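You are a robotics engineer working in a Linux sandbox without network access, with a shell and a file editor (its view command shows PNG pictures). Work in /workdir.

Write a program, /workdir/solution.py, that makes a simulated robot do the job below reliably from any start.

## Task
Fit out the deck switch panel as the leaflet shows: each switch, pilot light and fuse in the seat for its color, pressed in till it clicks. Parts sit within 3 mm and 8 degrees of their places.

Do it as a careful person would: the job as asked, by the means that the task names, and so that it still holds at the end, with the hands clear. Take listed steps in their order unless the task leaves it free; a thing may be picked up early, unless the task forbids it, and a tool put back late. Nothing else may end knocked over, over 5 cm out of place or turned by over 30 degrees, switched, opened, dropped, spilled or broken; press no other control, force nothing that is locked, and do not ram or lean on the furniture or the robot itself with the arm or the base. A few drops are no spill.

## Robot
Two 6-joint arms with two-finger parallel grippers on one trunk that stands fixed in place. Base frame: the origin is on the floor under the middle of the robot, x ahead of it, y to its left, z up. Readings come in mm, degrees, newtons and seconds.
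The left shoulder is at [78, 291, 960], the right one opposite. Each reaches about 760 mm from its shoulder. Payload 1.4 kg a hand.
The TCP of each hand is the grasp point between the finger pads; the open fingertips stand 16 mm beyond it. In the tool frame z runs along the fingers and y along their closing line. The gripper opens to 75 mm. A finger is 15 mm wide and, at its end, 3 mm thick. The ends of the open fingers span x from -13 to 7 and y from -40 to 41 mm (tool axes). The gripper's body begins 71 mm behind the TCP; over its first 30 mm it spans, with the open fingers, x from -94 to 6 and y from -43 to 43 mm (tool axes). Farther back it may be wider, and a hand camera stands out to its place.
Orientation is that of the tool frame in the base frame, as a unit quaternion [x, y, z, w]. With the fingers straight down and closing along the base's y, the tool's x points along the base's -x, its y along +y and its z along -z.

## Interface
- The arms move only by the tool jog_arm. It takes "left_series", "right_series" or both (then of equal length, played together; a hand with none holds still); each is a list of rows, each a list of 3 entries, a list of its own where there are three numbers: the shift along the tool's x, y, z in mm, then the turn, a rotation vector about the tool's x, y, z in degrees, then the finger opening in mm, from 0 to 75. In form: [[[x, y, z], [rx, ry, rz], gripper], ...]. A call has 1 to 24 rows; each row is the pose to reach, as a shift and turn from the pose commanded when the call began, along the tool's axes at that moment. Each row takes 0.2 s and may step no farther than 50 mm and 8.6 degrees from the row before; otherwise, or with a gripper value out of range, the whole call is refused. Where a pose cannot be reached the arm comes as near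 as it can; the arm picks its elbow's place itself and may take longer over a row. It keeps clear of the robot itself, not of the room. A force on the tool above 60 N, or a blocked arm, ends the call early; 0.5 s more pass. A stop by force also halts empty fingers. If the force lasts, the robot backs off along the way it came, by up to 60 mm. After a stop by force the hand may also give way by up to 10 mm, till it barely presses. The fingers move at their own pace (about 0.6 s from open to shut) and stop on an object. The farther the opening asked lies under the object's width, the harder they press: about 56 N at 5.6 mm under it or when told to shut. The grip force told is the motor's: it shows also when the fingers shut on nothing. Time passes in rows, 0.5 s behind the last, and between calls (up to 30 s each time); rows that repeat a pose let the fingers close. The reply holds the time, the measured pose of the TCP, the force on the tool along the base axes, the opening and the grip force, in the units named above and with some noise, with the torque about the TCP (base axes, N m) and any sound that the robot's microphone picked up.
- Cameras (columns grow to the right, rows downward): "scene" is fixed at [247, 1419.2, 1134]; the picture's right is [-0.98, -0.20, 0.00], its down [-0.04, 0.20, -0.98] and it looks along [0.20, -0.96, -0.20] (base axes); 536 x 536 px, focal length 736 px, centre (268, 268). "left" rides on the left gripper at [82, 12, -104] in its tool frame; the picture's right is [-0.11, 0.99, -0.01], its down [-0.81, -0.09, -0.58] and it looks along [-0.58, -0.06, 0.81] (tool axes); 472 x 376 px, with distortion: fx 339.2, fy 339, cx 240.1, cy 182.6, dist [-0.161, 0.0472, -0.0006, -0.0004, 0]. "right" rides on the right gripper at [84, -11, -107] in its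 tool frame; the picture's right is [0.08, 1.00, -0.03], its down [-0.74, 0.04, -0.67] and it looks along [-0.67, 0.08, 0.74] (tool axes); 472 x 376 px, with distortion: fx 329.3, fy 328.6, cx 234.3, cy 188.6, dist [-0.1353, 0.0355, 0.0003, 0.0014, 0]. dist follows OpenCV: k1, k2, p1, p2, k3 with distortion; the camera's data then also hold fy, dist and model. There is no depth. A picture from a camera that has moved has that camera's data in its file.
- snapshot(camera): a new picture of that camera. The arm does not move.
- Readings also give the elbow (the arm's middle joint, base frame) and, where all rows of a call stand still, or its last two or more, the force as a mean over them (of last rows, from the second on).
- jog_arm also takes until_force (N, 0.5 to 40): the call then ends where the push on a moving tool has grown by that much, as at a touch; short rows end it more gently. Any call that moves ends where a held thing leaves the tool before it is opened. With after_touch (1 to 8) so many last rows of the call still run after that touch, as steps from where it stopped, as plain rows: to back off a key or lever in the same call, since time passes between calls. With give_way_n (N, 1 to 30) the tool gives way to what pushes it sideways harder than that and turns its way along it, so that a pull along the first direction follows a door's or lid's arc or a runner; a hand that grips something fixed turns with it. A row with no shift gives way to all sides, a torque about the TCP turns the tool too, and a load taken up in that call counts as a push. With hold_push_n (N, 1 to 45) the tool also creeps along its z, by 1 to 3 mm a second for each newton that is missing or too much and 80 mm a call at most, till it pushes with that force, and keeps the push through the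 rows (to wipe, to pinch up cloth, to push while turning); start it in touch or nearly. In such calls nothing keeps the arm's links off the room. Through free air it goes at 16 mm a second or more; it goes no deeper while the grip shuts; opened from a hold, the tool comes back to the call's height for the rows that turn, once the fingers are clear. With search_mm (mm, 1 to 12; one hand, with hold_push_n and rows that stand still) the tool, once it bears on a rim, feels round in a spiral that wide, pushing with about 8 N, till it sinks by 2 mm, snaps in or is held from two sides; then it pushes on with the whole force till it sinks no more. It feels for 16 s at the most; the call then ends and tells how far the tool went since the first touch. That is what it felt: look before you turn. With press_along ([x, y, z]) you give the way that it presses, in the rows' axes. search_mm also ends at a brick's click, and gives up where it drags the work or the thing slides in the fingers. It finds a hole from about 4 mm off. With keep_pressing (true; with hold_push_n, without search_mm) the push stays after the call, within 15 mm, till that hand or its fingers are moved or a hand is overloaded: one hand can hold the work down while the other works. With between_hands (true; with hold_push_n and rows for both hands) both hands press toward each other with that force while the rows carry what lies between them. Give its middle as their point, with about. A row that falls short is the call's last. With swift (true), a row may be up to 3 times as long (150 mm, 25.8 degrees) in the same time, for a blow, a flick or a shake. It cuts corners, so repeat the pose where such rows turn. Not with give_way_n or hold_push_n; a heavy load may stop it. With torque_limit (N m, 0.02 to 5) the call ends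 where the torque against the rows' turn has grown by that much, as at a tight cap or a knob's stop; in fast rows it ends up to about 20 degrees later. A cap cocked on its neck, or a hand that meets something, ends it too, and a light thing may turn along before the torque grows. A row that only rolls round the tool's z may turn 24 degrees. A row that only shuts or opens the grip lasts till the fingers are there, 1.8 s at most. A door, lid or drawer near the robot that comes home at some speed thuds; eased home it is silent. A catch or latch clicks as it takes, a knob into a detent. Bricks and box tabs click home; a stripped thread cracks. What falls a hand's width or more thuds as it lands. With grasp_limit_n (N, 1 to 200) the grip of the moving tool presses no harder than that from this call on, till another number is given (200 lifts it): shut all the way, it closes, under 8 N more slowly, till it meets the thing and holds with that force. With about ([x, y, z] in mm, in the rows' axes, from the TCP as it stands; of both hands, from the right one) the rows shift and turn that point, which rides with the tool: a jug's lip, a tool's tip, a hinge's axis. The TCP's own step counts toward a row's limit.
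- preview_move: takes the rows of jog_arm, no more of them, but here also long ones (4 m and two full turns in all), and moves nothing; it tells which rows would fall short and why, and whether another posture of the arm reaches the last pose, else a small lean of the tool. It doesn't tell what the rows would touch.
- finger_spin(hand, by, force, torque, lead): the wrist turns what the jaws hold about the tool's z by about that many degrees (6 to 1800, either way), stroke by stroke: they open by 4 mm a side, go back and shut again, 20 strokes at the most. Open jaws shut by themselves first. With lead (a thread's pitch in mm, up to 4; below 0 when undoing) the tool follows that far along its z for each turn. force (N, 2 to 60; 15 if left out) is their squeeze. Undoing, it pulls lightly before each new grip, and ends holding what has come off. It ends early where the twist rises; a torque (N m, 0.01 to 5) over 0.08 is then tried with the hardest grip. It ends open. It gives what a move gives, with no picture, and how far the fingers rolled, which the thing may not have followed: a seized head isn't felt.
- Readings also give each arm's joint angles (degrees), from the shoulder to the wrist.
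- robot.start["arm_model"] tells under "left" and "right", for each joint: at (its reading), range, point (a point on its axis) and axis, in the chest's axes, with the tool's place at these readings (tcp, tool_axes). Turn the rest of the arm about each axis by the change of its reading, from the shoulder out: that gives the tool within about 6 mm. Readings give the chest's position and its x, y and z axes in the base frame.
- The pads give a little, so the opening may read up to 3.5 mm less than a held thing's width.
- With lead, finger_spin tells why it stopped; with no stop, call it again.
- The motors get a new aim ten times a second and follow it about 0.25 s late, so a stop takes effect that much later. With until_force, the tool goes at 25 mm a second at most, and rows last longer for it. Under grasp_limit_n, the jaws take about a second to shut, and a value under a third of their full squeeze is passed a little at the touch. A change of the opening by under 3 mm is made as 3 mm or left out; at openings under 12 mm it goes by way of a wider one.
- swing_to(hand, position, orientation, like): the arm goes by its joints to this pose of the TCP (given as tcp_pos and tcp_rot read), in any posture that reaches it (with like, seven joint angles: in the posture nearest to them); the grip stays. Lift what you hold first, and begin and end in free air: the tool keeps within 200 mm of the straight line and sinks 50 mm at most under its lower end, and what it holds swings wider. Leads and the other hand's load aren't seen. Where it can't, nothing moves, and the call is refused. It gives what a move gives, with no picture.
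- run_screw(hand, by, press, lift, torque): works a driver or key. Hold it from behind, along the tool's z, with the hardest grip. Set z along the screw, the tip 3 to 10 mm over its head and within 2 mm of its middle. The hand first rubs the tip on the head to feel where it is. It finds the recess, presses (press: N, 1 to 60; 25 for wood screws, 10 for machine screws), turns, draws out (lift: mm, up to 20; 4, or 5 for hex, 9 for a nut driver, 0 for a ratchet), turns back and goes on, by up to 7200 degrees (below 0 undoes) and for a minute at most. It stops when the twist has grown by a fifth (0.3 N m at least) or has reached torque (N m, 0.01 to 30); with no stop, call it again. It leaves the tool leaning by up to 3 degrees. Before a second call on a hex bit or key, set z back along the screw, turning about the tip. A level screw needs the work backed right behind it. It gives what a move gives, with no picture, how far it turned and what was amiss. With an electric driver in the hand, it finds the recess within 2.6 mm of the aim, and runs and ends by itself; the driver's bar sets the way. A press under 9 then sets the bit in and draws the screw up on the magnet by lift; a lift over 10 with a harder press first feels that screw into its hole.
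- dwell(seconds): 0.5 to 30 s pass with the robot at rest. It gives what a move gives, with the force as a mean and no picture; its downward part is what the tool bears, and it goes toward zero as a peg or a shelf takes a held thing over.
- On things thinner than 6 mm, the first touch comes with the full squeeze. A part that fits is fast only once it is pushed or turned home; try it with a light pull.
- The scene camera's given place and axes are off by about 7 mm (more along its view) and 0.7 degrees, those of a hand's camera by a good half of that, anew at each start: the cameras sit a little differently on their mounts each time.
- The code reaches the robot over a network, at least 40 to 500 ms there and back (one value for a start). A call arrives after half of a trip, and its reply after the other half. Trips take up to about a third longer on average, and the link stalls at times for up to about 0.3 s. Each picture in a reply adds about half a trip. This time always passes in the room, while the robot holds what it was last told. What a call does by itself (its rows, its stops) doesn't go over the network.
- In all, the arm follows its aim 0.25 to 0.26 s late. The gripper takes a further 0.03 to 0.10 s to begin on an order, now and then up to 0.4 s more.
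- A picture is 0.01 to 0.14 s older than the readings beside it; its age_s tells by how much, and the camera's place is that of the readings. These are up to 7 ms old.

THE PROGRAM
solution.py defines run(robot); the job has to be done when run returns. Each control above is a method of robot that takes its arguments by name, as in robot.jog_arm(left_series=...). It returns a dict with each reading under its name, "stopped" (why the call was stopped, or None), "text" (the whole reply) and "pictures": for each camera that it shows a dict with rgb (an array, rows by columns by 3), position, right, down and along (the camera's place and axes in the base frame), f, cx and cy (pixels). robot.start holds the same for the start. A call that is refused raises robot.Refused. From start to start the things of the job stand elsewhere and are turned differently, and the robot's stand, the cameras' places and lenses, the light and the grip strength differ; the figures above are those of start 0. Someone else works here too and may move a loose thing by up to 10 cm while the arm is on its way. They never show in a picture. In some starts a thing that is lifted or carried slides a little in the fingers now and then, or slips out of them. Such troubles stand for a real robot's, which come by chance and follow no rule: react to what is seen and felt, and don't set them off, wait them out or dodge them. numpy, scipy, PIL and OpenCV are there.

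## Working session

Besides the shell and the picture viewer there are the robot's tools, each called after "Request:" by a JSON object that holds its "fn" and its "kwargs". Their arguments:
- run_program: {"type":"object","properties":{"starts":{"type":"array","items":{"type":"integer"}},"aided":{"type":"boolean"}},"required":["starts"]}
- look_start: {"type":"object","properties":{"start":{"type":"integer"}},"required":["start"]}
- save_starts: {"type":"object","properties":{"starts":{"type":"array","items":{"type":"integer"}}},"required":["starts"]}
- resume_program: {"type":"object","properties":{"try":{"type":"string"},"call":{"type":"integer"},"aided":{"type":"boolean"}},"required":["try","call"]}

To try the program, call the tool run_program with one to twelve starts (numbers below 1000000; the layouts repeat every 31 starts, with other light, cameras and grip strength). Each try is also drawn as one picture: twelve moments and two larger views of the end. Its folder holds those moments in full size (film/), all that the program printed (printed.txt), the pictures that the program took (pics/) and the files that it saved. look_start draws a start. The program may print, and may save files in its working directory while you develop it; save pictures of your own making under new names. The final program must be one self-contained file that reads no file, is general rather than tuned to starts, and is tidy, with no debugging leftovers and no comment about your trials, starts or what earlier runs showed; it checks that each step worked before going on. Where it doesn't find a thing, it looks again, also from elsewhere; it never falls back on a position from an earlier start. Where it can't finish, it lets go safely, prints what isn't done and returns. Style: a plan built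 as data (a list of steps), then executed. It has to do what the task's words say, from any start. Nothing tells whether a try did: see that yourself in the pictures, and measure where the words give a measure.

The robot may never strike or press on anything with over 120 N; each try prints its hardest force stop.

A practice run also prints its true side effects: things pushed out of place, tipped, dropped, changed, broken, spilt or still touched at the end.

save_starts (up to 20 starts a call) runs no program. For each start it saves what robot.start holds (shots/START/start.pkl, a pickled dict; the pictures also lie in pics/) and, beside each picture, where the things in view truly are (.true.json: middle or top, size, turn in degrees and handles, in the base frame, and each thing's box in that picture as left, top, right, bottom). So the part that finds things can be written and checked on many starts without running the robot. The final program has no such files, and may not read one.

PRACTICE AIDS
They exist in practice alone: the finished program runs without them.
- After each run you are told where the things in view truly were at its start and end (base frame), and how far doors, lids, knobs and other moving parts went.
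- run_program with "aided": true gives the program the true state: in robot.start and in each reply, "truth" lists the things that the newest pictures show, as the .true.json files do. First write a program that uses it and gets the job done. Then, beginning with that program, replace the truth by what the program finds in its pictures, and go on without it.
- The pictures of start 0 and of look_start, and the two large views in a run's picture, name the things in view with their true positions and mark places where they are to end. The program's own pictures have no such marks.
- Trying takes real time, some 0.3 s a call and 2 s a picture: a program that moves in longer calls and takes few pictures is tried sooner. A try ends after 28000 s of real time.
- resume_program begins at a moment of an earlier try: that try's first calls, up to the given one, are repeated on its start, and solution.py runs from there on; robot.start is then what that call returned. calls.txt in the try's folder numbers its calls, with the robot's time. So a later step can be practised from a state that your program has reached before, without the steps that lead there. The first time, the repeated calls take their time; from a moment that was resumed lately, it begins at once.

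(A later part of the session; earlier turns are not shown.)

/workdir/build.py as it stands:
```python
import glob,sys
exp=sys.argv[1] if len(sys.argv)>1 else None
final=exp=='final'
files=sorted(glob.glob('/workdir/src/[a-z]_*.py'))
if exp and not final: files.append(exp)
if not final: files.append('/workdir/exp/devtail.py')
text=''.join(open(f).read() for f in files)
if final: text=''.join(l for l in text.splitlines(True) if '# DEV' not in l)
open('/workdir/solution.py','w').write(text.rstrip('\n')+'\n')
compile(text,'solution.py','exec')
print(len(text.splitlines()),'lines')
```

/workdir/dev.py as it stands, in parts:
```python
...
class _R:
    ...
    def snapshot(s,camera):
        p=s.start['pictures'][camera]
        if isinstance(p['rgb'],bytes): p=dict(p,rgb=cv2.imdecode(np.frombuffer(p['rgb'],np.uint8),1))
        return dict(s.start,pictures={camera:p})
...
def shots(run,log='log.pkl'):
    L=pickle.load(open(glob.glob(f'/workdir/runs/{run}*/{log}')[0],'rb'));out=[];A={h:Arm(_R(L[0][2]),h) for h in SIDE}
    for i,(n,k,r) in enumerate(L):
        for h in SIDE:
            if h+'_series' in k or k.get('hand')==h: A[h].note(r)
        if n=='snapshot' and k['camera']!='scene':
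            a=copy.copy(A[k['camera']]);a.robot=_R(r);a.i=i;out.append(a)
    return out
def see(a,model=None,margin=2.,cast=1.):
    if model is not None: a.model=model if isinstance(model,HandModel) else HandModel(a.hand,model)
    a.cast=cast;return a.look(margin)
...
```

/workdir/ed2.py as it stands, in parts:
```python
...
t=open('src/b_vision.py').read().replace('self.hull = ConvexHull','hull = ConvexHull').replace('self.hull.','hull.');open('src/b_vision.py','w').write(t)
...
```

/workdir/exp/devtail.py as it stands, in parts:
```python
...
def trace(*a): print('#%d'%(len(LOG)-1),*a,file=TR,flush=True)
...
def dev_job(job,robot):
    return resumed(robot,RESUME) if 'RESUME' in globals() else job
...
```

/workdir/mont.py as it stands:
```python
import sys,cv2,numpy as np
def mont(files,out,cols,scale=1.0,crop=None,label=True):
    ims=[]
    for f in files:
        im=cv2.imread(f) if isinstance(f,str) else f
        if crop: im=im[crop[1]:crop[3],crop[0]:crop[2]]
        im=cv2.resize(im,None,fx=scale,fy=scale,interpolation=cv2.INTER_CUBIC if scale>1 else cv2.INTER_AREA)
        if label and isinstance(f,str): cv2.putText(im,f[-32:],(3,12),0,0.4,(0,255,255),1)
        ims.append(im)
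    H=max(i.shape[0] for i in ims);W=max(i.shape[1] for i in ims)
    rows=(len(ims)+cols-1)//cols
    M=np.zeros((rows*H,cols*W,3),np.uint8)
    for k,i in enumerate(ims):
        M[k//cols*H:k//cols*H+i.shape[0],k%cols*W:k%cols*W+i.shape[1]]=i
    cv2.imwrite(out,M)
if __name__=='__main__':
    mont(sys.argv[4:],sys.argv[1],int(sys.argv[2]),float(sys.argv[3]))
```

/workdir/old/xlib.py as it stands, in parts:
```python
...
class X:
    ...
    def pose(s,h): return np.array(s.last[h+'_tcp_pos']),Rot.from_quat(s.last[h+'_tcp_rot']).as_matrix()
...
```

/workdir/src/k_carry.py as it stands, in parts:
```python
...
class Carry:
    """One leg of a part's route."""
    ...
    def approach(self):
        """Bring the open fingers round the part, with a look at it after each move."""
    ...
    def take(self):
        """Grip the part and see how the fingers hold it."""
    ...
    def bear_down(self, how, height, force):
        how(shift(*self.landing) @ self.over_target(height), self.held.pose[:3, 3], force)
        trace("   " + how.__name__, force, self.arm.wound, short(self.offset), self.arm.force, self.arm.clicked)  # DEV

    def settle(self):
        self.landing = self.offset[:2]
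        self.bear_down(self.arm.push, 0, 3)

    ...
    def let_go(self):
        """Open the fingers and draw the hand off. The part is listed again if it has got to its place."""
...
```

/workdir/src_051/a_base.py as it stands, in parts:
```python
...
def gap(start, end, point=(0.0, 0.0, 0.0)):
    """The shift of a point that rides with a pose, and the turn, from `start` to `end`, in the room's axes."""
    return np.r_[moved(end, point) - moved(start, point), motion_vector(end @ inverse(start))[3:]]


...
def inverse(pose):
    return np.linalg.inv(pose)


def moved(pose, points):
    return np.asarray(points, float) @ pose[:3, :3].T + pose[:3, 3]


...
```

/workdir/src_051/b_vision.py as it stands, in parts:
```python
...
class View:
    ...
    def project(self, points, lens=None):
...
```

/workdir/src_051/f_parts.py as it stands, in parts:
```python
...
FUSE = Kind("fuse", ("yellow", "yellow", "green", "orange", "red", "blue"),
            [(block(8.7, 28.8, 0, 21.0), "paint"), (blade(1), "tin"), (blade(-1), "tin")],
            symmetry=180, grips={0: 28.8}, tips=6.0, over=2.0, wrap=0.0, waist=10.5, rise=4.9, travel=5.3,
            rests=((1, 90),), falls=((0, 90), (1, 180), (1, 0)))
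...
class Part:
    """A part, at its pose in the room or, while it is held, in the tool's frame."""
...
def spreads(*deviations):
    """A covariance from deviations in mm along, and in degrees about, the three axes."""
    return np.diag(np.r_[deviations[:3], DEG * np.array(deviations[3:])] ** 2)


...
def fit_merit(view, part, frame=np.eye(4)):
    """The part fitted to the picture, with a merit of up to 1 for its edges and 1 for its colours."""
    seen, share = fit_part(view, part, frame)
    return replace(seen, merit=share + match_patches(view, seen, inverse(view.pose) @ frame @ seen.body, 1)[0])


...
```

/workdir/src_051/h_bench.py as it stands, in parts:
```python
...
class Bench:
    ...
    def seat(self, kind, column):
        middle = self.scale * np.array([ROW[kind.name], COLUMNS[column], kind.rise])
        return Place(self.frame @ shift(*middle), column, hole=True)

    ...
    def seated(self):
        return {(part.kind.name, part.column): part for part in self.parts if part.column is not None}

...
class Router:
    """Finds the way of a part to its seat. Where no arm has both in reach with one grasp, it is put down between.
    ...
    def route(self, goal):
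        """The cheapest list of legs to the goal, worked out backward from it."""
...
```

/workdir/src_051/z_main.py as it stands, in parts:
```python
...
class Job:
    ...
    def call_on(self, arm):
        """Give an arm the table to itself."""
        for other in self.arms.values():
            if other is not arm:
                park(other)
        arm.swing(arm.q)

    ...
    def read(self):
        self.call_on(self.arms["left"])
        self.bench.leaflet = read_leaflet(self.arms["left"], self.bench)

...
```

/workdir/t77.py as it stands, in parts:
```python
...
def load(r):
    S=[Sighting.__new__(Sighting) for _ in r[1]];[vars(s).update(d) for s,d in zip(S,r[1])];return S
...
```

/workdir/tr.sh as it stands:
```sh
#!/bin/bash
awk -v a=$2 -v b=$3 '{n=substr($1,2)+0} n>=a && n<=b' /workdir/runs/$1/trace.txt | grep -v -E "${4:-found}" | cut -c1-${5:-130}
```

```bash
cd /workdir && cat dev.py | head -60; cat > t.py <<'E'
exec(open('/workdir/dev.py').read())
run='051_start202'
panel,st,_=pickle.load(open(f'/workdir/runs/{run}/state.pkl','rb'))
b=Bench(panel);cols='blue red orange green yellow yellow'.split()
for a in shots(run):
    if a.i<346: continue
    v=see(a,st[a.hand][0],3,st[a.hand][2])
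    c=moved(inverse(v.pose),b.seat(FUSE,2).pose[:3,3])
    if c[2]<50 or np.linalg.norm(c)>190: continue
    px=v.project(c)
    if not(20<px[0]<450 and 20<px[1]<350): continue
    out=[]
    for k in (1,2,3):
        p=Part(FUSE,cols[k],b.scale,b.seat(FUSE,k).pose,spreads(.4,.6,2,.3,.3,.3),True,k)
        f=fit_merit(v,p);out.append('%5.1f(%.1f)'%(gap(p.pose,f.pose)[2],f.merit) if f.merit>1.3 else '     -    ')
    if '(' in out[1]: print(a.i,a.hand[0],*out)
E
python t.py | awk 'NR%2==1' | head -30
```

```text
import glob,pickle,sys,time,json
for _f in sorted(glob.glob('/workdir/src/[a-z]_*.py')): exec(compile(open(_f).read(),_f,'exec'))
from mont import mont
np.set_printoptions(precision=2,suppress=True,linewidth=200)
LAY=pickle.load(open('/workdir/layouts.pkl','rb'))
class _R:
    def __init__(s,r): s.start=r
    def snapshot(s,camera):
        p=s.start['pictures'][camera]
        if isinstance(p['rgb'],bytes): p=dict(p,rgb=cv2.imdecode(np.frombuffer(p['rgb'],np.uint8),1))
        return dict(s.start,pictures={camera:p})
    def dwell(s,seconds): return s.start
import copy
def shots(run,log='log.pkl'):
    L=pickle.load(open(glob.glob(f'/workdir/runs/{run}*/{log}')[0],'rb'));out=[];A={h:Arm(_R(L[0][2]),h) for h in SIDE}
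    for i,(n,k,r) in enumerate(L):
        for h in SIDE:
            if h+'_series' in k or k.get('hand')==h: A[h].note(r)
        if n=='snapshot' and k['camera']!='scene':
            a=copy.copy(A[k['camera']]);a.robot=_R(r);a.i=i;out.append(a)
    return out
def see(a,model=None,margin=2.,cast=1.):
    if model is not None: a.model=model if isinstance(model,HandModel) else HandModel(a.hand,model)
    a.cast=cast;return a.look(margin)
def draw(v,fits,k=2,box=None):
    im=cv2.resize(v.rgb[...,::-1].clip(0,255).astype(np.uint8),None,fx=k,fy=k,interpolation=cv2.INTER_CUBIC)
    for f in fits:
        if not hasattr(f,'debug'): continue
        rows,found,good,miss=f.debug
        for p,g in zip(v.project(moved(f.pose,rows[:,:3])),good):
            cv2.circle(im,tuple((((p+.5)*k-.5)*16).astype(int)),14,(0,255,0) if g else (255,0,255),-1,cv2.LINE_AA,4)
    if box is not None:
        c=np.array(box[:2])*k;im=cv2.getRectSubPix(im,(int(box[2]*k),int(box[3]*k)),(float(int(c[0])),float(int(c[1]))))
    return im[::-1,::-1].copy()
def trace(*a): print(*a)
def short(g): return " ".join("%.1f"%x for x in g[:3])+" | "+" ".join("%.1f"%x for x in g[3:]/DEG)
def cmdtrace(run,log='log.pkl',aim=None):
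    L=pickle.load(open(f'/workdir/runs/{run}/{log}','rb'));aim=dict(aim or {});out=[]
    for i,(n,k,r) in enumerate(L):
        if n=='swing_to':
            T=shift(*k['position']);T[:3,:3]=Rotation.from_quat(k['orientation']).as_matrix();aim[k['hand']]=T
        if n=='jog_arm':
            h='left' if 'left_series' in k else 'right';row=k[h+'_series'][-1];aim[h]=aim[h]@motion(np.r_[row[0],np.radians(row[1])])
            T=shift(*r[h+'_tcp_pos']);T[:3,:3]=Rotation.from_quat(r[h+'_tcp_rot']).as_matrix()
            out.append((i,h,len(k[h+'_series']),joint_angles(h,aim[h])[0],joint_angles(h,T)[0],T,r))
    return out
373 r   0.5(1.8)   0.7(1.5)      -    
406 r   0.5(1.6)   2.1(1.6)   0.5(1.8)Traceback (most recent call last):
  File "/workdir/t.py", line 7, in <module>
    v=see(a,st[a.hand][0],3,st[a.hand][2])
  File "<string>", line 24, in see
  File "/workdir/src/e_arm.py", line 205, in look
    self.note(self.robot.dwell(seconds=0.6))
    ~~~~~~~~~^^^^^^^^^^^^^^^^^^^^^^^^^^^^^^^
  File "/workdir/src/e_arm.py", line 33, in note
    told = shift(*reply[self.hand + "_tcp_pos"])
                  ~~~~~^^^^^^^^^^^^^^^^^^^^^^^^
KeyError: 'left_tcp_pos'
```

```bash
cd /workdir && sed -i 's/^    v=see(a,st\[a.hand\]\[0\],3,st\[a.hand\]\[2\])/    try: v=see(a,st[a.hand][0],3,st[a.hand][2])\n    except KeyError: continue/' t.py && python t.py | grep -v unsett | head -24; ./tr.sh 051_start202 366 388 'found|panel|part |held' 120; cat > t3.py <<'E'
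import pickle
L=pickle.load(open('runs/051_start202/log.pkl','rb'))
for i in range(343,390):
    n,k,r=L[i]
    if 'heard' in r.get('text',''): print(i,[l for l in r['text'].split('\n') if 'heard' in l])
for i in range(343,348):
    n,k,r=L[i];print(i,r['left_tcp_pos'],r['left_contact_force'],r['left_gripper_width'])
E
python t3.py
```

```text
373 r   0.5(1.8)   0.7(1.5)      -    
375 r   0.8(1.7)   0.6(1.4)      -    
406 r   0.5(1.6)   2.1(1.6)   0.5(1.8)
512 l      -       1.2(1.4)      -    
514 l      -      -0.2(1.3)   1.8(1.6)
554 r   1.4(1.7)   1.0(1.3)      -    
556 r   1.0(1.8)   1.1(1.4)      -    
612 r      -      -0.8(1.4)  -0.9(1.5)
#366   shut 0.1 -0.0 0.5 | -0.0 -0.0 0.0 29.6
#378   hover 0 3 -0.4 -0.3 17.4 | 0.1 -0.1 0.1
#379    down -0.7 -0.6 9.7 | -0.0 -0.0 0.1 [-0.8  0.4  2.3]
#380    push 3 (0.0, 4) -1.2 -0.7 -0.0 | 0.1 -0.0 0.1 [1.  0.8 5.5] True
#381    push 3 (0.0, 4) -1.2 -0.7 -0.0 | 0.1 -0.0 0.1 [0.5 2.1 5.3] True
#382    push 0 (0.0, 0) -1.1 -0.9 1.4 | 0.1 -0.1 -0.0 [ 1.1  0.8 -1. ] True
#385 yellow fuse 5 [ 517.5 -228.7  771.6] [-0. -0. 90.] r w30 lean34 seat5 c6
344 ['heard: snap']
380 ['heard: snap']
343 [607.8, 45.2, 829.6] [0.2, 0.3, 3.7] 29.6
344 [608.1, 46.0, 824.5] [0.5, -1.1, 1.1] 29.6
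345 [609.4, 46.9, 825.6] [-1.6, 1.3, 0.4] 29.6
346 [610.3, 49.4, 826.0] [-0.5, 1.4, 0.7] 45.8
347 [611.5, 49.3, 852.5] [-0.4, 0.5, -1.2] 45.8
```

```bash
cd /workdir && ls runs/051_start202/ck*.pkl | sed 's/.*ck//' | sort -n | tr '\n' ' '; cat > exp/k2.py <<'E'
RESUME='051_start202/ck348.pkl'
def run(robot):
    job=dev_job(Job(robot),robot);b=job.bench
    def truth(tag):
        r=robot.snapshot(camera='scene')
        trace('TRUTH',tag,[t['middle'] for t in r['truth'] if 'fuse' in str(t) and 'middle' in t and abs(t['middle'][1]-70)<40])
    truth('start')
    part=b.seated()['fuse',2]
    leg=Router(b,list(job.arms.values()),part).route(b.seat(FUSE,2))[0];arm=leg.arm
    job.call_on(arm);c=Carry(b,part,leg);arm.clicked=False
    c.approach();c.take();truth('taken')
    c.bear_down(arm.push,0,-3);truth('pull 3')
    c.settle();truth('settled')
    for f in (16,28): c.bear_down(arm.stroke,0,f);truth(f)
    c.let_go();truth('end')
E
python build.py exp/k2.py; python -c "
import json,glob
print(json.load(open(sorted(glob.glob('shots/0/**/*scene.true.json',recursive=True))[0]))[:3])" 2>&1 | cut -c1-700
```

```text
130.pkl 167.pkl 201.pkl 235.pkl 279.pkl 311.pkl 348.pkl 385.pkl 423.pkl 456.pkl 489.pkl 531.pkl 585.pkl 633.pkl 670.pkl 713.pkl 745.pkl 785.pkl 794.pkl 851.pkl 890.pkl 927.pkl 967.pkl 1007.pkl 2333 lines
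Traceback (most recent call last):
  File "<string>", line 3, in <module>
    print(json.load(open(sorted(glob.glob('shots/0/**/*scene.true.json',recursive=True))[0]))[:3])
          ~~~~~~~~~~~~~~~~~~~~~~~~~~~~~~~~~~~~~~~~~~~~~~~~~~~~~~~~~~~~~~~~~~~~~~~~~~~~~~~~~~~^^^^
KeyError: slice(None, 3, None)
```

Request:
{"fn": "resume_program", "kwargs": {"try": "051_start202", "call": 348, "aided": true}}

```text
start 202: the program ran to its end; ended at 697 s after 40 calls; force stops 0; side effects: none; picture: runs/052_start202/film.png
truly, at the start (base frame, mm): rocker switch middle [583.0, 462.0, 762.0], turned -153.0 degrees; pilot light middle [379.0, -384.0, 764.0], turned 174.0 degrees; fuse middle [516.0, -387.0, 768.0], turned -88.0 degrees; rocker switch middle [525.0, 371.0, 762.0], turned 122.0 degrees; pilot light middle [381.0, -305.0, 764.0], turned 71.0 degrees; fuse middle [578.0, -232.0, 768.0], turned -88.0 degrees; rocker switch middle [492.0, 282.0, 762.0], turned 88.0 degrees; pilot light middle [437.0, -385.0, 764.0], turned 64.0 degrees; fuse middle [518.0, -309.0, 768.0], turned -92.0 degrees; rocker switch middle [597.0, 358.0, 762.0], turned -130.0 degrees; pilot light middle [441.0, -228.0, 764.0], turned 6.0 degrees; fuse middle [575.0, -310.0, 768.0], turned -92.0 degrees; rocker switch middle [420.0, 460.0, 762.0], turned -121.0 degrees; pilot light middle [439.0, -307.0, 764.0], turned 160.0 degrees; fuse middle [520.0, -230.0, 768.0], turned 88.0 degrees; rocker switch middle [598.0, 303.0, 762.0], turned -102.0 degrees
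truly, at the end (base frame, mm): rocker switch middle [583.0, 462.0, 762.0], turned -153.0 degrees; pilot light middle [379.0, -384.0, 764.0], turned 174.0 degrees; fuse middle [628.0, 145.0, 801.0], turned -96.0 degrees; rocker switch middle [525.0, 371.0, 762.0], turned 122.0 degrees; pilot light middle [381.0, -305.0, 764.0], turned 71.0 degrees; fuse middle [623.0, 96.0, 801.0], turned -96.0 degrees; rocker switch middle [492.0, 282.0, 762.0], turned 88.0 degrees; pilot light middle [437.0, -385.0, 764.0], turned 64.0 degrees; fuse middle [618.0, 47.0, 802.0], turned -96.0 degrees; rocker switch middle [597.0, 358.0, 762.0], turned -130.0 degrees; pilot light middle [441.0, -228.0, 764.0], turned 6.0 degrees; fuse middle [575.0, -310.0, 768.0], turned -92.0 degrees; rocker switch middle [420.0, 460.0, 762.0], turned -121.0 degrees; pilot light middle [439.0, -307.0, 764.0], turned 160.0 degrees; fuse middle [520.0, -230.0, 768.0], turned 88.0 degrees; rocker switch middle [598.0, 303.0, 762.0], turned -102.0 degrees
real 41 s cpu 2
```

```bash
cd /workdir && grep -E "TRUTH|push|stroke|!!" runs/052_start202/trace.txt | cut -c1-400; tail -5 runs/052_start202/trace.txt | cut -c1-300
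```

```text
#7 TRUTH start []
#27 TRUTH taken []
#28    push -3 (0.0, 4) 0.9 -1.1 1.0 | -0.3 -0.1 -1.2 [-0.7  0.3 -1.4] False
#29 TRUTH pull 3 []
#30    push 3 (0.0, 4) -0.4 -0.6 -1.2 | -0.1 0.3 -1.2 [0.  1.2 1.6] False
#31 TRUTH settled []
#32    stroke 16 (0.0, 23) -0.0 -0.6 -1.3 | -0.2 0.4 -0.8 [ 3.1 -0.5  4.8] False
#33 TRUTH 16 []
#34    stroke 28 (0.0, 40) -0.4 -0.9 -2.1 | -0.2 0.6 -0.8 [-4.3  3.   4.3] False
#35 TRUTH 28 []
#36    push 0 (0.0, 0) 0.4 -1.0 -0.4 | -0.3 0.4 -0.8 [0.9 0.1 3.7] False
#40 TRUTH end []
#33 TRUTH 16 []
#34    stroke 28 (0.0, 40) -0.4 -0.9 -2.1 | -0.2 0.6 -0.8 [-4.3  3.   4.3] False
#35 TRUTH 28 []
#36    push 0 (0.0, 0) 0.4 -1.0 -0.4 | -0.3 0.4 -0.8 [0.9 0.1 3.7] False
#40 TRUTH end []
```

```bash
cd /workdir && cat > t3.py <<'E'
import pickle
L=pickle.load(open('runs/052_start202/log.pkl','rb'))
T=L[7][2]['truth'];print(str(T)[:400])
def walk(t):
    if isinstance(t,dict):
        if any(isinstance(v,str) and 'fuse' in v for v in t.values()): yield t
        else:
            for v in t.values(): yield from walk(v)
    elif isinstance(t,list):
        for v in t: yield from walk(v)
for i in (7,27,29,31,33,35,40):
    print(i,sorted({tuple(v) for t in walk(L[i][2]['truth']) for k,v in t.items() if isinstance(v,list) and len(v)==3 and v[2]>790}))
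E
python t3.py
```

```text
[{'name': 'rocker switch', 'centre': [583.0, 462.0, 762.0], 'size': [26.0, 39.0, 35.0], 'yaw': -153.0, 'tilt': 0, 'foot_top_z': [744.0, 779.0]}, {'name': 'pilot light', 'centre': [379.0, -384.0, 764.0], 'size': [18.0, 18.0, 30.0], 'yaw': 174.0, 'tilt': 0, 'foot_top_z': [749.0, 779.0]}, {'name': 'fuse', 'centre': [628.0, 145.0, 801.0], 'size': [31.0, 9.0, 36.0], 'yaw': -96.0, 'tilt': 0, 'foot_top_z
7 [(618.0, 46.0, 803.0), (623.0, 96.0, 801.0), (628.0, 145.0, 801.0)]
27 [(618.0, 46.0, 803.0), (623.0, 96.0, 801.0), (628.0, 145.0, 801.0)]
29 [(618.0, 47.0, 803.0), (623.0, 96.0, 801.0), (628.0, 145.0, 801.0)]
31 [(618.0, 47.0, 803.0), (623.0, 96.0, 801.0), (628.0, 145.0, 801.0)]
33 [(618.0, 47.0, 802.0), (623.0, 96.0, 801.0), (628.0, 145.0, 801.0)]
35 [(618.0, 47.0, 802.0), (623.0, 96.0, 801.0), (628.0, 145.0, 801.0)]
40 [(618.0, 47.0, 802.0), (623.0, 96.0, 801.0), (628.0, 145.0, 801.0)]
```

```bash
cd /workdir && python build.py final && cp solution.py final_053.py && awk 'length>120' solution.py | wc -l; grep -n -E "trace|DEV|pickle|open\(|truth|checkpoint|traceback" solution.py | head; grep -n -B1 -A8 "^STRAYS" solution.py
```

```text
2226 lines
0
1767-
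1768:STRAYS = (-14, -7, 0, 7, 14)                # how far the panel may seem to be off
1769-GRIP_SLACK = (0.9, 0.8, 1.5)                # how near the open fingers are brought to their grasp
1770-CLOSING = (9, 5.8, 2.6, -0.6)               # the opening, over a part's width, as the fingers close on it
1771-FEELS = (0, -2, 2, 0, -4, 4, -1, 1)         # how far ahead of its place a hole is felt for
1772-NUDGES = (7, 11, 16)                        # forces that help a part into its hole
1773-PRESSES = (16, 22, 28, 33, 37, 41, 45, 49)  # forces that press it home
1774-SLIDES = (-4.5, -3, -1.5, 1.5, 3, 4.5, 6, 7.5, 9, 10.5, 12, 14)     # how far it may have slid in the fingers
1775-
1776-
```

Request:
{"fn": "run_program", "kwargs": {"starts": [211,212,213,214,215,216,217,218,219,220,221,222]}}

```text
start 211: the program ran to its end; ended at 1624 s after 961 calls; force stops 0; side effects: none; picture: runs/053_start211/film.png
truly, at the start (base frame, mm): rocker switch middle [525.0, 402.0, 763.0], turned -81.0 degrees; pilot light middle [359.0, -341.0, 765.0], turned -85.0 degrees; fuse middle [492.0, -354.0, 769.0], turned -96.0 degrees; rocker switch middle [413.0, 241.0, 763.0], turned 113.0 degrees; pilot light middle [423.0, -270.0, 765.0], turned -165.0 degrees; fuse middle [549.0, -359.0, 769.0], turned 87.0 degrees; rocker switch middle [450.0, 393.0, 763.0], turned -71.0 degrees; pilot light middle [366.0, -264.0, 765.0], turned 145.0 degrees; fuse middle [485.0, -431.0, 769.0], turned 84.0 degrees; rocker switch middle [665.0, 253.0, 763.0], turned -71.0 degrees; pilot light middle [408.0, -424.0, 765.0], turned 170.0 degrees; fuse middle [500.0, -277.0, 769.0], turned 81.0 degrees; rocker switch middle [601.0, 272.0, 763.0], turned 99.0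 degrees; pilot light middle [415.0, -347.0, 765.0], turned -84.0 degrees; fuse middle [556.0, -282.0, 769.0], turned -96.0 degrees; rocker switch middle [481.0, 207.0, 763.0], turned -110.0 degrees
truly, at the end (base frame, mm): pilot light middle [577.0, 38.0, 792.0], turned -46.0 degrees; fuse middle [623.0, 82.0, 802.0], turned 84.0 degrees; rocker switch middle [530.0, 43.0, 791.0], turned -96.0 degrees; fuse middle [618.0, 34.0, 802.0], turned 84.0 degrees; rocker switch middle [514.0, -102.0, 791.0], turned -96.0 degrees; pilot light middle [562.0, -107.0, 792.0], turned -149.0 degrees; fuse middle [613.0, -14.0, 802.0], turned 84.0 degrees; rocker switch middle [520.0, -53.0, 791.0], turned 84.0 degrees; pilot light middle [567.0, -58.0, 792.0], turned -70.0 degrees; fuse middle [608.0, -63.0, 802.0], turned -96.0 degrees; rocker switch middle [525.0, -5.0, 791.0], turned -96.0 degrees; pilot light middle [572.0, -10.0, 792.0], turned -19.0 degrees; fuse middle [603.0, -111.0, 802.0], turned 84.0 degrees; parts block middle [454.0, -350.0, 755.0], turned -95.0 degrees

start 212: the program ran to its end; ended at 1902 s after 985 calls; force stops 0; side effects: none; picture: runs/053_start212/film.png
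truly, at the start (base frame, mm): rocker switch middle [651.0, 344.0, 764.0], turned -81.0 degrees; pilot light middle [443.0, -212.0, 766.0], turned -39.0 degrees; fuse middle [622.0, -303.0, 770.0], turned 112.0 degrees; rocker switch middle [631.0, 431.0, 764.0], turned 67.0 degrees; pilot light middle [500.0, -352.0, 766.0], turned -64.0 degrees; fuse middle [593.0, -233.0, 770.0], turned 112.0 degrees; rocker switch middle [423.0, 459.0, 764.0], turned 27.0 degrees; pilot light middle [420.0, -303.0, 766.0], turned 33.0 degrees; fuse middle [513.0, -183.0, 770.0], turned 112.0 degrees; rocker switch middle [461.0, 320.0, 764.0], turned -72.0 degrees; pilot light middle [391.0, -232.0, 766.0], turned -59.0 degrees; fuse middle [565.0, -162.0, 770.0], turned -65.0 degrees; rocker switch middle [387.0, 309.0, 764.0], turned -111.0 degrees; pilot light middle [471.0, -282.0, 766.0], turned -20.0 degrees; fuse middle [570.0, -324.0, 770.0], turned 112.0 degrees; rocker switch middle [586.0, 383.0, 764.0], turned -87.0 degrees
truly, at the end (base frame, mm): rocker switch middle [527.0, 186.0, 791.0], turned -92.0 degrees; pilot light middle [574.0, 184.0, 793.0], turned -9.0 degrees; fuse middle [614.0, 182.0, 802.0], turned 88.0 degrees; rocker switch middle [525.0, 138.0, 791.0], turned 88.0 degrees; pilot light middle [566.0, -6.0, 793.0], turned -36.0 degrees; fuse middle [612.0, 134.0, 802.0], turned 88.0 degrees; rocker switch middle [519.0, -4.0, 791.0], turned 88.0 degrees; pilot light middle [570.0, 89.0, 793.0], turned 67.0 degrees; fuse middle [610.0, 87.0, 802.0], turned 88.0 degrees; rocker switch middle [521.0, 43.0, 791.0], turned -92.0 degrees; pilot light middle [568.0, 41.0, 793.0], turned -47.0 degrees; fuse middle [608.0, 39.0, 802.0], turned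 -92.0 degrees; rocker switch middle [523.0, 91.0, 791.0], turned -92.0 degrees; pilot light middle [572.0, 136.0, 793.0], turned 12.0 degrees; fuse middle [604.0, -56.0, 802.0], turned 88.0 degrees; rocker switch middle [517.0, -52.0, 791.0], turned -92.0 degrees

start 213: the program ran to its end; ended at 2210 s after 1068 calls; force stops 1, the hardest at 60 N; side effects: none; picture: runs/053_start213/film.png
truly, at the start (base frame, mm): rocker switch middle [564.0, 377.0, 762.0], turned 132.0 degrees; pilot light middle [359.0, -247.0, 764.0], turned -43.0 degrees; fuse middle [479.0, -330.0, 768.0], turned -95.0 degrees; rocker switch middle [405.0, 235.0, 762.0], turned 102.0 degrees; pilot light middle [366.0, -174.0, 764.0], turned 59.0 degrees; fuse middle [485.0, -258.0, 768.0], turned -91.0 degrees; rocker switch middle [691.0, 365.0, 762.0], turned 100.0 degrees; pilot light middle [419.0, -179.0, 764.0], turned -25.0 degrees; fuse middle [491.0, -185.0, 768.0], turned -95.0 degrees; rocker switch middle [391.0, 476.0, 762.0], turned -128.0 degrees; pilot light middle [406.0, -324.0, 764.0], turned -49.0 degrees; fuse middle [544.0, -190.0, 768.0], turned 85.0 degrees; rocker switch middle [486.0, 434.0, 762.0], turned 130.0 degrees; pilot light middle [413.0, -251.0, 764.0], turned 117.0 degrees; fuse middle [532.0, -335.0, 768.0], turned 85.0 degrees; rocker switch middle [673.0, 308.0, 762.0], turned -108.0 degrees
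truly, at the end (base frame, mm): rocker switch middle [519.0, 148.0, 788.0], turned 88.0 degrees; pilot light middle [562.0, 101.0, 790.0], turned 2.0 degrees; fuse middle [604.0, 191.0, 799.0], turned -92.0 degrees; rocker switch middle [520.0, 193.0, 788.0], turned 88.0 degrees; pilot light middle [564.0, 146.0, 790.0], turned 102.0 degrees; fuse middle [602.0, 145.0, 799.0], turned -92.0 degrees; rocker switch middle [515.0, 11.0, 788.0], turned 88.0 degrees; pilot light middle [565.0, 192.0, 790.0], turned 17.0 degrees; fuse middle [601.0, 100.0, 799.0], turned -92.0 degrees; rocker switch middle [516.0, 57.0, 788.0], turned -92.0 degrees; pilot light middle [558.0, -36.0, 790.0], turned -22.0 degrees; fuse middle [600.0, 54.0, 799.0], turned 88.0 degrees; rocker switch middle [518.0, 102.0, 788.0], turned 88.0 degrees; pilot light middle [559.0, 10.0, 790.0], turned 146.0 degrees; fuse middle [598.0, 9.0, 798.0], turned 88.0 degrees; rocker switch middle [514.0, -34.0, 788.0], turned -92.0 degrees

start 214: the program ran to its end; ended at 1903 s after 997 calls; force stops 0; side effects: none; picture: runs/053_start214/film.png
truly, at the start (base frame, mm): rocker switch middle [380.0, 193.0, 748.0], turned 92.0 degrees; pilot light middle [514.0, -409.0, 750.0], turned 51.0 degrees; fuse middle [592.0, -389.0, 755.0], turned -73.0 degrees; rocker switch middle [619.0, 356.0, 748.0], turned 98.0 degrees; fuse middle [552.0, -233.0, 755.0], turned -75.0 degrees; rocker switch middle [398.0, 279.0, 748.0], turned 132.0 degrees; pilot light middle [457.0, -424.0, 750.0], turned -69.0 degrees; fuse middle [609.0, -218.0, 755.0], turned -75.0 degrees; rocker switch middle [499.0, 421.0, 748.0], turned 73.0 degrees; pilot light middle [474.0, -253.0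, 750.0], turned -80.0 degrees; fuse middle [572.0, -311.0, 755.0], turned -75.0 degrees; rocker switch middle [398.0, 342.0, 748.0], turned -75.0 degrees; pilot light middle [417.0, -268.0, 750.0], turned -49.0 degrees; fuse middle [629.0, -296.0, 755.0], turned 105.0 degrees; rocker switch middle [512.0, 282.0, 748.0], turned -90.0 degrees; fuse middle [649.0, -374.0, 755.0], turned 105.0 degrees
truly, at the end (base frame, mm): rocker switch middle [519.0, 158.0, 777.0], turned 86.0 degrees; pilot light middle [560.0, 53.0, 778.0], turned 107.0 degrees; fuse middle [611.0, 150.0, 788.0], turned -94.0 degrees; rocker switch middle [515.0, 107.0, 777.0], turned 86.0 degrees; pilot light middle [553.0, -47.0, 778.0], turned 163.0 degrees; fuse middle [607.0, 100.0, 788.0], turned -94.0 degrees; rocker switch middle [504.0, -43.0, 777.0], turned 86.0 degrees; pilot light middle [568.0, 154.0, 778.0], turned -13.0 degrees; fuse middle [603.0, 50.0, 789.0], turned -94.0 degrees; rocker switch middle [500.0, -94.0, 777.0], turned 86.0 degrees; pilot light middle [557.0, 3.0, 778.0], turned -63.0 degrees; fuse middle [599.0, 0.0, 788.0], turned -94.0 degrees; pilot light middle [564.0, 104.0, 778.0], turned -8.0 degrees; fuse middle [596.0, -50.0, 788.0], turned 86.0 degrees; rocker switch middle [507.0, 7.0, 777.0], turned -94.0 degrees; pilot light middle [549.0, -97.0, 778.0], turned 40.0 degrees

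start 215: the program ran to its end; ended at 1864 s after 1003 calls; force stops 0; side effects: none; picture: runs/053_start215/film.png
truly, at the start (base frame, mm): rocker switch middle [522.0, 371.0, 755.0], turned 50.0 degrees; pilot light middle [435.0, -336.0, 757.0], turned 48.0 degrees; fuse middle [617.0, -226.0, 762.0], turned -81.0 degrees; rocker switch middle [455.0, 446.0, 755.0], turned -99.0 degrees; pilot light middle [493.0, -327.0, 757.0], turned -165.0 degrees; fuse middle [605.0, -147.0, 762.0], turned -82.0 degrees; rocker switch middle [387.0, 464.0, 755.0], turned -70.0 degrees; pilot light middle [410.0, -178.0, 757.0], turned 161.0 degrees; fuse middle [547.0, -156.0, 762.0], turned 99.0 degrees; rocker switch middle [640.0, 360.0, 755.0], turned 78.0 degrees; pilot light middle [422.0, -257.0, 757.0], turned -6.0 degrees; fuse middle [572.0, -314.0, 762.0], turned 99.0 degrees; rocker switch middle [374.0, 354.0, 755.0], turned -78.0 degrees; pilot light middle [480.0, -248.0, 757.0], turned -174.0 degrees; fuse middle [559.0, -235.0, 762.0], turned 99.0 degrees; rocker switch middle [592.0, 430.0, 755.0], turned -131.0 degrees
truly, at the end (base frame, mm): rocker switch middle [515.0, 193.0, 784.0], turned 94.0 degrees; pilot light middle [567.0, 146.0, 785.0], turned 87.0 degrees; fuse middle [603.0, 248.0, 795.0], turned -86.0 degrees; rocker switch middle [511.0, 243.0, 784.0], turned -87.0 degrees; pilot light middle [573.0, 46.0, 785.0], turned -131.0 degrees; fuse middle [606.0, 199.0, 795.0], turned -86.0 degrees; rocker switch middle [524.0, 43.0, 784.0], turned -87.0 degrees; pilot light middle [560.0, 246.0, 785.0], turned -162.0 degrees; fuse middle [609.0, 149.0, 795.0], turned 94.0 degrees; rocker switch middle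 [521.0, 93.0, 784.0], turned 93.0 degrees; pilot light middle [576.0, -4.0, 785.0], turned 25.0 degrees; fuse middle [612.0, 99.0, 795.0], turned 94.0 degrees; rocker switch middle [518.0, 143.0, 784.0], turned -86.0 degrees; pilot light middle [564.0, 196.0, 785.0], turned -128.0 degrees; fuse middle [615.0, 49.0, 795.0], turned -87.0 degrees; rocker switch middle [527.0, -7.0, 784.0], turned -86.0 degrees

start 216: the program ran to its end; ended at 1845 s after 1063 calls; force stops 3, the hardest at 60 N; side effects: none; picture: runs/053_start216/film.png
truly, at the start (base frame, mm): rocker switch middle [598.0, 339.0, 752.0], turned -113.0 degrees; pilot light middle [443.0, -334.0, 754.0], turned -139.0 degrees; fuse middle [612.0, -228.0, 758.0], turned -76.0 degrees; rocker switch middle [413.0, 229.0, 752.0], turned 126.0 degrees; pilot light middle [484.0, -250.0, 754.0], turned 38.0 degrees; fuse middle [558.0, -237.0, 758.0], turned -80.0 degrees; rocker switch middle [370.0, 299.0, 752.0], turned -55.0 degrees; fuse middle [599.0, -154.0, 758.0], turned 100.0 degrees; rocker switch middle [422.0, 498.0, 752.0], turned -115.0 degrees; pilot light middle [471.0, -176.0, 754.0], turned -94.0 degrees; rocker switch middle [377.0, 400.0, 752.0], turned 65.0 degrees; pilot light middle [430.0, -260.0, 754.0], turned -14.0 degrees; fuse middle [545.0, -163.0, 758.0], turned -80.0 degrees; rocker switch middle [464.0, 389.0, 752.0], turned -65.0 degrees; pilot light middle [417.0, -186.0, 754.0], turned -70.0 degrees; fuse middle [571.0, -311.0, 758.0], turned -80.0 degrees
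truly, at the end (base frame, mm): rocker switch middle [502.0, 177.0, 779.0], turned -88.0 degrees; pilot light middle [547.0, 226.0, 780.0], turned -101.0 degrees; fuse middle [587.0, 227.0, 790.0], turned -88.0 degrees; rocker switch middle [501.0, 224.0, 779.0], turned 92.0 degrees; pilot light middle [554.0, 38.0, 780.0], turned 70.0 degrees; fuse middle [588.0, 181.0, 790.0], turned -88.0 degrees; rocker switch middle [504.0, 130.0, 779.0], turned -88.0 degrees; pilot light middle [550.0, 132.0, 780.0], turned 36.0 degrees; fuse middle [590.0, 134.0, 790.0], turned 92.0 degrees; rocker switch middle [509.0, -11.0, 779.0], turned -88.0 degrees; pilot light middle [555.0, -9.0, 780.0], turned -67.0 degrees; fuse middle [592.0, 87.0, 790.0], turned -88.0 degrees; rocker switch middle [508.0, 36.0, 779.0], turned 92.0 degrees; pilot light middle [548.0, 179.0, 780.0], turned 33.0 degrees; fuse middle [594.0, 39.0, 790.0], turned -88.0 degrees; rocker switch middle [506.0, 83.0, 779.0], turned -88.0 degrees

start 217: the program ran to its end; ended at 1820 s after 1008 calls; force stops 0; side effects: none; picture: runs/053_start217/film.png
truly, at the start (base frame, mm): rocker switch middle [506.0, 458.0, 762.0], turned -120.0 degrees; pilot light middle [389.0, -318.0, 764.0], turned 148.0 degrees; fuse middle [498.0, -135.0, 769.0], turned 100.0 degrees; rocker switch middle [540.0, 400.0, 762.0], turned 75.0 degrees; pilot light middle [375.0, -238.0, 764.0], turned 132.0 degrees; fuse middle [557.0, -125.0, 769.0], turned -76.0 degrees; rocker switch middle [377.0, 490.0, 762.0], turned -101.0 degrees; pilot light middle [447.0, -307.0, 764.0], turned -94.0 degrees; fuse middle [570.0, -204.0, 769.0], turned -80.0 degrees; rocker switch middle [357.0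, 418.0, 762.0], turned -106.0 degrees; pilot light middle [419.0, -149.0, 764.0], turned -66.0 degrees; fuse middle [512.0, -214.0, 769.0], turned -80.0 degrees; rocker switch middle [509.0, 539.0, 762.0], turned 86.0 degrees; pilot light middle [433.0, -228.0, 764.0], turned -104.0 degrees; fuse middle [526.0, -293.0, 769.0], turned 100.0 degrees; rocker switch middle [423.0, 328.0, 762.0], turned -73.0 degrees
truly, at the end (base frame, mm): pilot light middle [527.0, 247.0, 792.0], turned -135.0 degrees; fuse middle [570.0, 251.0, 802.0], turned 96.0 degrees; pilot light middle [537.0, 146.0, 792.0], turned -53.0 degrees; fuse middle [580.0, 151.0, 802.0], turned -84.0 degrees; rocker switch middle [504.0, -10.0, 791.0], turned -84.0 degrees; pilot light middle [553.0, -5.0, 792.0], turned -45.0 degrees; fuse middle [585.0, 101.0, 802.0], turned -84.0 degrees; rocker switch middle [499.0, 41.0, 791.0], turned 96.0 degrees; pilot light middle [548.0, 46.0, 792.0], turned -75.0 degrees; fuse middle [591.0, 50.0, 802.0], turned 96.0 degrees; rocker switch middle [493.0, 91.0, 791.0], turned -84.0 degrees; pilot light middle [543.0, 96.0, 792.0], turned 93.0 degrees; fuse middle [596.0, 0.0, 802.0], turned 96.0 degrees; parts block middle [473.0, -221.0, 754.0], turned -80.0 degrees

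start 218: the program ran to its end; ended at 1510 s after 908 calls; force stops 0; side effects: none; picture: runs/053_start218/film.png
truly, at the start (base frame, mm): rocker switch middle [558.0, 408.0, 764.0], turned 82.0 degrees; pilot light middle [426.0, -321.0, 766.0], turned -133.0 degrees; fuse middle [575.0, -155.0, 770.0], turned -81.0 degrees; rocker switch middle [400.0, 300.0, 764.0], turned -93.0 degrees; pilot light middle [477.0, -313.0, 766.0], turned -121.0 degrees; fuse middle [586.0, -224.0, 770.0], turned 99.0 degrees; rocker switch middle [491.0, 363.0, 764.0], turned 95.0 degrees; pilot light middle [455.0, -174.0, 766.0], turned -21.0 degrees; fuse middle [535.0, -232.0, 770.0], turned 99.0 degrees; rocker switch middle [338.0, 310.0, 764.0], turned -51.0 degrees; pilot light middle [415.0, -252.0, 766.0], turned 140.0 degrees; fuse middle [546.0, -302.0, 770.0], turned -81.0 degrees; rocker switch middle [361.0, 202.0, 764.0], turned -114.0 degrees; pilot light middle [404.0, -182.0, 766.0], turned 34.0 degrees; fuse middle [597.0, -294.0, 770.0], turned -81.0 degrees; rocker switch middle [382.0, 461.0, 764.0], turned -108.0 degrees
truly, at the end (base frame, mm): rocker switch middle [504.0, 126.0, 789.0], turned 89.0 degrees; pilot light middle [547.0, 82.0, 791.0], turned -88.0 degrees; fuse middle [585.0, 169.0, 799.0], turned -90.0 degrees; rocker switch middle [505.0, 170.0, 789.0], turned -90.0 degrees; pilot light middle [546.0, -7.0, 791.0], turned -101.0 degrees; fuse middle [585.0, 126.0, 799.0], turned 90.0 degrees; rocker switch middle [503.0, -6.0, 789.0], turned 89.0 degrees; pilot light middle [548.0, 170.0, 791.0], turned 8.0 degrees; fuse middle [585.0, 81.0, 799.0], turned 90.0 degrees; rocker switch middle [504.0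, 38.0, 789.0], turned -91.0 degrees; pilot light middle [547.0, 38.0, 791.0], turned 145.0 degrees; fuse middle [584.0, 37.0, 800.0], turned -90.0 degrees; rocker switch middle [504.0, 82.0, 789.0], turned -90.0 degrees; pilot light middle [547.0, 126.0, 791.0], turned 81.0 degrees; fuse middle [584.0, -51.0, 799.0], turned -90.0 degrees; rocker switch middle [503.0, -50.0, 789.0], turned -91.0 degrees

start 219: the program ran to its end; ended at 1761 s after 930 calls; force stops 0; side effects: none; picture: runs/053_start219/film.png
truly, at the start (base frame, mm): rocker switch middle [415.0, 288.0, 762.0], turned -64.0 degrees; pilot light middle [456.0, -217.0, 764.0], turned 17.0 degrees; fuse middle [574.0, -133.0, 768.0], turned 96.0 degrees; rocker switch middle [340.0, 400.0, 762.0], turned 132.0 degrees; pilot light middle [402.0, -223.0, 764.0], turned -10.0 degrees; fuse middle [521.0, -138.0, 768.0], turned -84.0 degrees; rocker switch middle [499.0, 516.0, 762.0], turned 62.0 degrees; pilot light middle [410.0, -295.0, 764.0], turned -64.0 degrees; fuse middle [588.0, -277.0, 768.0], turned 96.0 degrees; rocker switch middle [444.0, 453.0, 762.0], turned -106.0 degrees; pilot light middle [395.0, -150.0, 764.0], turned -97.0 degrees; fuse middle [528.0, -210.0, 768.0], turned 96.0 degrees; rocker switch middle [553.0, 434.0, 762.0], turned -75.0 degrees; pilot light middle [463.0, -290.0, 764.0], turned -125.0 degrees; fuse middle [581.0, -205.0, 768.0], turned -84.0 degrees; rocker switch middle [487.0, 291.0, 762.0], turned -116.0 degrees
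truly, at the end (base frame, mm): rocker switch middle [518.0, 167.0, 788.0], turned -85.0 degrees; pilot light middle [558.0, 217.0, 790.0], turned 67.0 degrees; fuse middle [597.0, 220.0, 799.0], turned 95.0 degrees; rocker switch middle [514.0, 213.0, 788.0], turned 95.0 degrees; pilot light middle [562.0, 171.0, 790.0], turned 30.0 degrees; fuse middle [601.0, 174.0, 799.0], turned -85.0 degrees; rocker switch middle [529.0, 31.0, 788.0], turned 95.0 degrees; pilot light middle [566.0, 126.0, 790.0], turned -29.0 degrees; fuse middle [605.0, 129.0, 799.0], turned 95.0 degrees; rocker switch middle [533.0, -14.0, 788.0], turned -85.0 degrees; pilot light middle [570.0, 80.0, 790.0], turned -53.0 degrees; fuse middle [608.0, 83.0, 799.0], turned 95.0 degrees; rocker switch middle [522.0, 122.0, 788.0], turned -85.0 degrees; pilot light middle [573.0, 35.0, 790.0], turned -89.0 degrees; fuse middle [616.0, -7.0, 799.0], turned -85.0 degrees; rocker switch middle [525.0, 77.0, 788.0], turned -85.0 degrees

start 220: the program ran to its end; ended at 1981 s after 1076 calls; force stops 0; side effects: none; picture: runs/053_start220/film.png
truly, at the start (base frame, mm): rocker switch middle [644.0, 423.0, 759.0], turned -89.0 degrees; pilot light middle [352.0, -343.0, 761.0], turned 148.0 degrees; fuse middle [558.0, -290.0, 766.0], turned 82.0 degrees; rocker switch middle [603.0, 349.0, 759.0], turned 76.0 degrees; pilot light middle [421.0, -271.0, 761.0], turned 171.0 degrees; fuse middle [569.0, -211.0, 766.0], turned 86.0 degrees; rocker switch middle [368.0, 316.0, 759.0], turned -135.0 degrees; pilot light middle [373.0, -184.0, 761.0], turned -83.0 degrees; fuse middle [511.0, -203.0, 766.0], turned 81.0 degrees; rocker switch middle [518.0, 467.0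, 759.0], turned 69.0 degrees; pilot light middle [363.0, -263.0, 761.0], turned 67.0 degrees; fuse middle [489.0, -361.0, 766.0], turned 82.0 degrees; rocker switch middle [365.0, 248.0, 759.0], turned -99.0 degrees; pilot light middle [410.0, -351.0, 761.0], turned -139.0 degrees; fuse middle [500.0, -282.0, 766.0], turned 82.0 degrees; rocker switch middle [501.0, 322.0, 759.0], turned -108.0 degrees
truly, at the end (base frame, mm): rocker switch middle [519.0, 140.0, 788.0], turned -93.0 degrees; pilot light middle [566.0, 87.0, 789.0], turned 177.0 degrees; fuse middle [614.0, 186.0, 799.0], turned 87.0 degrees; rocker switch middle [522.0, 190.0, 788.0], turned 87.0 degrees; pilot light middle [568.0, 138.0, 789.0], turned -157.0 degrees; fuse middle [611.0, 135.0, 799.0], turned 87.0 degrees; rocker switch middle [512.0, -10.0, 788.0], turned -93.0 degrees; pilot light middle [571.0, 188.0, 789.0], turned -44.0 degrees; fuse middle [609.0, 86.0, 799.0], turned 87.0 degrees; rocker switch middle [509.0, -61.0, 788.0], turned 87.0 degrees; pilot light middle [563.0, 37.0, 789.0], turned 106.0 degrees; fuse middle [606.0, 35.0, 799.0], turned 87.0 degrees; rocker switch middle [517.0, 90.0, 788.0], turned -93.0 degrees; pilot light middle [561.0, -13.0, 789.0], turned -106.0 degrees; fuse middle [604.0, -14.0, 799.0], turned 87.0 degrees; rocker switch middle [514.0, 40.0, 788.0], turned -93.0 degrees

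start 221: the program ran to its end; ended at 2006 s after 1008 calls; force stops 2, the hardest at 60 N; side effects: none; picture: runs/053_start221/film.png
truly, at the start (base frame, mm): rocker switch middle [669.0, 287.0, 760.0], turned 76.0 degrees; pilot light middle [450.0, -181.0, 763.0], turned -13.0 degrees; fuse middle [572.0, -248.0, 767.0], turned -115.0 degrees; rocker switch middle [412.0, 264.0, 760.0], turned -145.0 degrees; pilot light middle [374.0, -321.0, 763.0], turned 10.0 degrees; fuse middle [585.0, -345.0, 767.0], turned 61.0 degrees; rocker switch middle [456.0, 387.0, 760.0], turned 66.0 degrees; pilot light middle [464.0, -279.0, 763.0], turned 61.0 degrees; fuse middle [623.0, -276.0, 767.0], turned 65.0 degrees; rocker switch middle [475.0, 446.0, 760.0], turned 94.0 degrees; pilot light middle [412.0, -251.0, 763.0], turned -114.0 degrees; fuse middle [495.0, -387.0, 767.0], turned -119.0 degrees; rocker switch middle [622.0, 362.0, 760.0], turned 74.0 degrees; pilot light middle [502.0, -209.0, 763.0], turned 38.0 degrees; fuse middle [533.0, -317.0, 767.0], turned 65.0 degrees; rocker switch middle [599.0, 469.0, 760.0], turned -81.0 degrees
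truly, at the end (base frame, mm): rocker switch middle [541.0, 117.0, 789.0], turned 85.0 degrees; pilot light middle [593.0, 163.0, 791.0], turned 3.0 degrees; fuse middle [636.0, 159.0, 801.0], turned -95.0 degrees; rocker switch middle [545.0, 167.0, 789.0], turned -95.0 degrees; pilot light middle [577.0, -36.0, 791.0], turned 47.0 degrees; fuse middle [632.0, 110.0, 801.0], turned 85.0 degrees; rocker switch middle [536.0, 67.0, 789.0], turned 85.0 degrees; pilot light middle [585.0, 63.0, 791.0], turned 89.0 degrees; fuse middle [627.0, 60.0, 801.0], turned 85.0 degrees; rocker switch middle [532.0, 18.0, 789.0], turned 85.0 degrees; pilot light middle [581.0, 14.0, 791.0], turned -106.0 degrees; fuse middle [623.0, 10.0, 801.0], turned -95.0 degrees; rocker switch middle [528.0, -32.0, 789.0], turned 85.0 degrees; pilot light middle [589.0, 113.0, 791.0], turned 62.0 degrees; fuse middle [615.0, -89.0, 801.0], turned 85.0 degrees; rocker switch middle [524.0, -82.0, 789.0], turned -95.0 degrees

start 222: the program ran to its end; ended at 1892 s after 954 calls; force stops 0; side effects: none; picture: runs/053_start222/film.png
truly, at the start (base frame, mm): rocker switch middle [335.0, 312.0, 760.0], turned 57.0 degrees; pilot light middle [423.0, -326.0, 762.0], turned -153.0 degrees; fuse middle [539.0, -176.0, 766.0], turned -60.0 degrees; rocker switch middle [353.0, 151.0, 760.0], turned 80.0 degrees; pilot light middle [387.0, -264.0, 762.0], turned 177.0 degrees; fuse middle [611.0, -299.0, 766.0], turned 120.0 degrees; rocker switch middle [497.0, 363.0, 760.0], turned -115.0 degrees; pilot light middle [432.0, -238.0, 762.0], turned 0.0 degrees; fuse middle [530.0, -264.0, 766.0], turned -60.0 degrees; rocker switch middle [584.0, 391.0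, 760.0], turned -68.0 degrees; fuse middle [566.0, -325.0, 766.0], turned 120.0 degrees; rocker switch middle [606.0, 305.0, 760.0], turned -95.0 degrees; pilot light middle [468.0, -299.0, 762.0], turned -17.0 degrees; fuse middle [494.0, -202.0, 766.0], turned 120.0 degrees; rocker switch middle [596.0, 468.0, 760.0], turned -117.0 degrees; pilot light middle [458.0, -387.0, 762.0], turned -22.0 degrees
truly, at the end (base frame, mm): rocker switch middle [507.0, 124.0, 786.0], turned 90.0 degrees; pilot light middle [551.0, 79.0, 787.0], turned -109.0 degrees; fuse middle [589.0, 168.0, 796.0], turned -90.0 degrees; rocker switch middle [507.0, 168.0, 786.0], turned 90.0 degrees; pilot light middle [551.0, 123.0, 787.0], turned -136.0 degrees; fuse middle [589.0, 123.0, 796.0], turned 90.0 degrees; pilot light middle [551.0, 168.0, 787.0], turned 47.0 degrees; fuse middle [589.0, 79.0, 796.0], turned -90.0 degrees; rocker switch middle [507.0, 34.0, 786.0], turned -90.0 degrees; pilot light middle [550.0, -56.0, 787.0], turned 11.0 degrees; fuse middle [589.0, 34.0, 796.0], turned 90.0 degrees; rocker switch middle [507.0, -11.0, 786.0], turned -90.0 degrees; pilot light middle [551.0, -11.0, 787.0], turned 14.0 degrees; fuse middle [589.0, -11.0, 796.0], turned 90.0 degrees; rocker switch middle [507.0, -55.0, 786.0], turned -90.0 degrees; pilot light middle [551.0, 34.0, 787.0], turned 10.0 degrees
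```

```bash
cd /workdir && cat runs/053*/printed.txt | wc -c; ls runs/053_start211/film | tr '\n' ' '; cat > t.py <<'E'
import glob,json,cv2,numpy as np
mid={211:(575,14),212:(569,65),213:(561,78),214:(558,28),215:(568,121),216:(551,108),217:(540,121),218:(547,60),219:(568,103),220:(565,62),221:(583,38),222:(551,56)}
ims=[]
for s,(x,y) in mid.items():
    d=f'runs/053_start{s}';c=json.load(open(d+'/pics/000_scene.json'))
    fs=[f for f in sorted(glob.glob(d+'/film/*.png')) if cv2.imread(f).shape[:2]==cv2.imread(d+'/pics/000_scene.png').shape[:2]]
    im=cv2.imread(fs[-1]);k=1.3
    Y,X=np.meshgrid(y+170-np.arange(int(340*k))/k,x+95-np.arange(int(190*k))/k)
    P=np.dstack([X,Y,0*X+797])-c['position'];z=P@c['along']
    o=cv2.remap(im,np.float32(c['cx']+c['f']*(P@c['right'])/z),np.float32(c['cy']+c['f']*(P@c['down'])/z),cv2.INTER_CUBIC)
    cv2.putText(o,str(s),(3,18),0,.6,(0,255,255),2);ims.append(o)
    calls=''.join({'jog_arm':'j','swing_to':'W','snapshot':'p','dwell':'d'}[l.split()[3]] for l in open(d+'/calls.txt'))
    import re
    print(s,'single looks',[m.start()+1 for m in re.finditer(r'(?=Wj{1,3}p(W|j{1,3}pj{1,3}pj{1,3}pW))',calls) if m.start()>150],'swing in a press',[m.end() for m in re.finditer(r'pj{3,}W(?=j{4,5}W)',calls)])
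print(fs[-1])
cv2.imwrite('v/end053.png',np.vstack([np.hstack(ims[i:i+3]) for i in range(0,12,3)]))
E
python t.py
```

```text
0
00_0s.png 01_61s.png 02_101s.png 03_169s.png 04_269s.png 05_377s.png 06_584s.png 07_760s.png 08_936s.png 09_1154s.png 10_1350s.png 11_1624s.png Traceback (most recent call last):
  File "/workdir/t.py", line 7, in <module>
    im=cv2.imread(fs[-1]);k=1.3
                  ~~^^^^
IndexError: list index out of range
```

View /workdir/v/end053.png

```text
The path /workdir/v/end053.png does not exist. Please provide a valid path.
```

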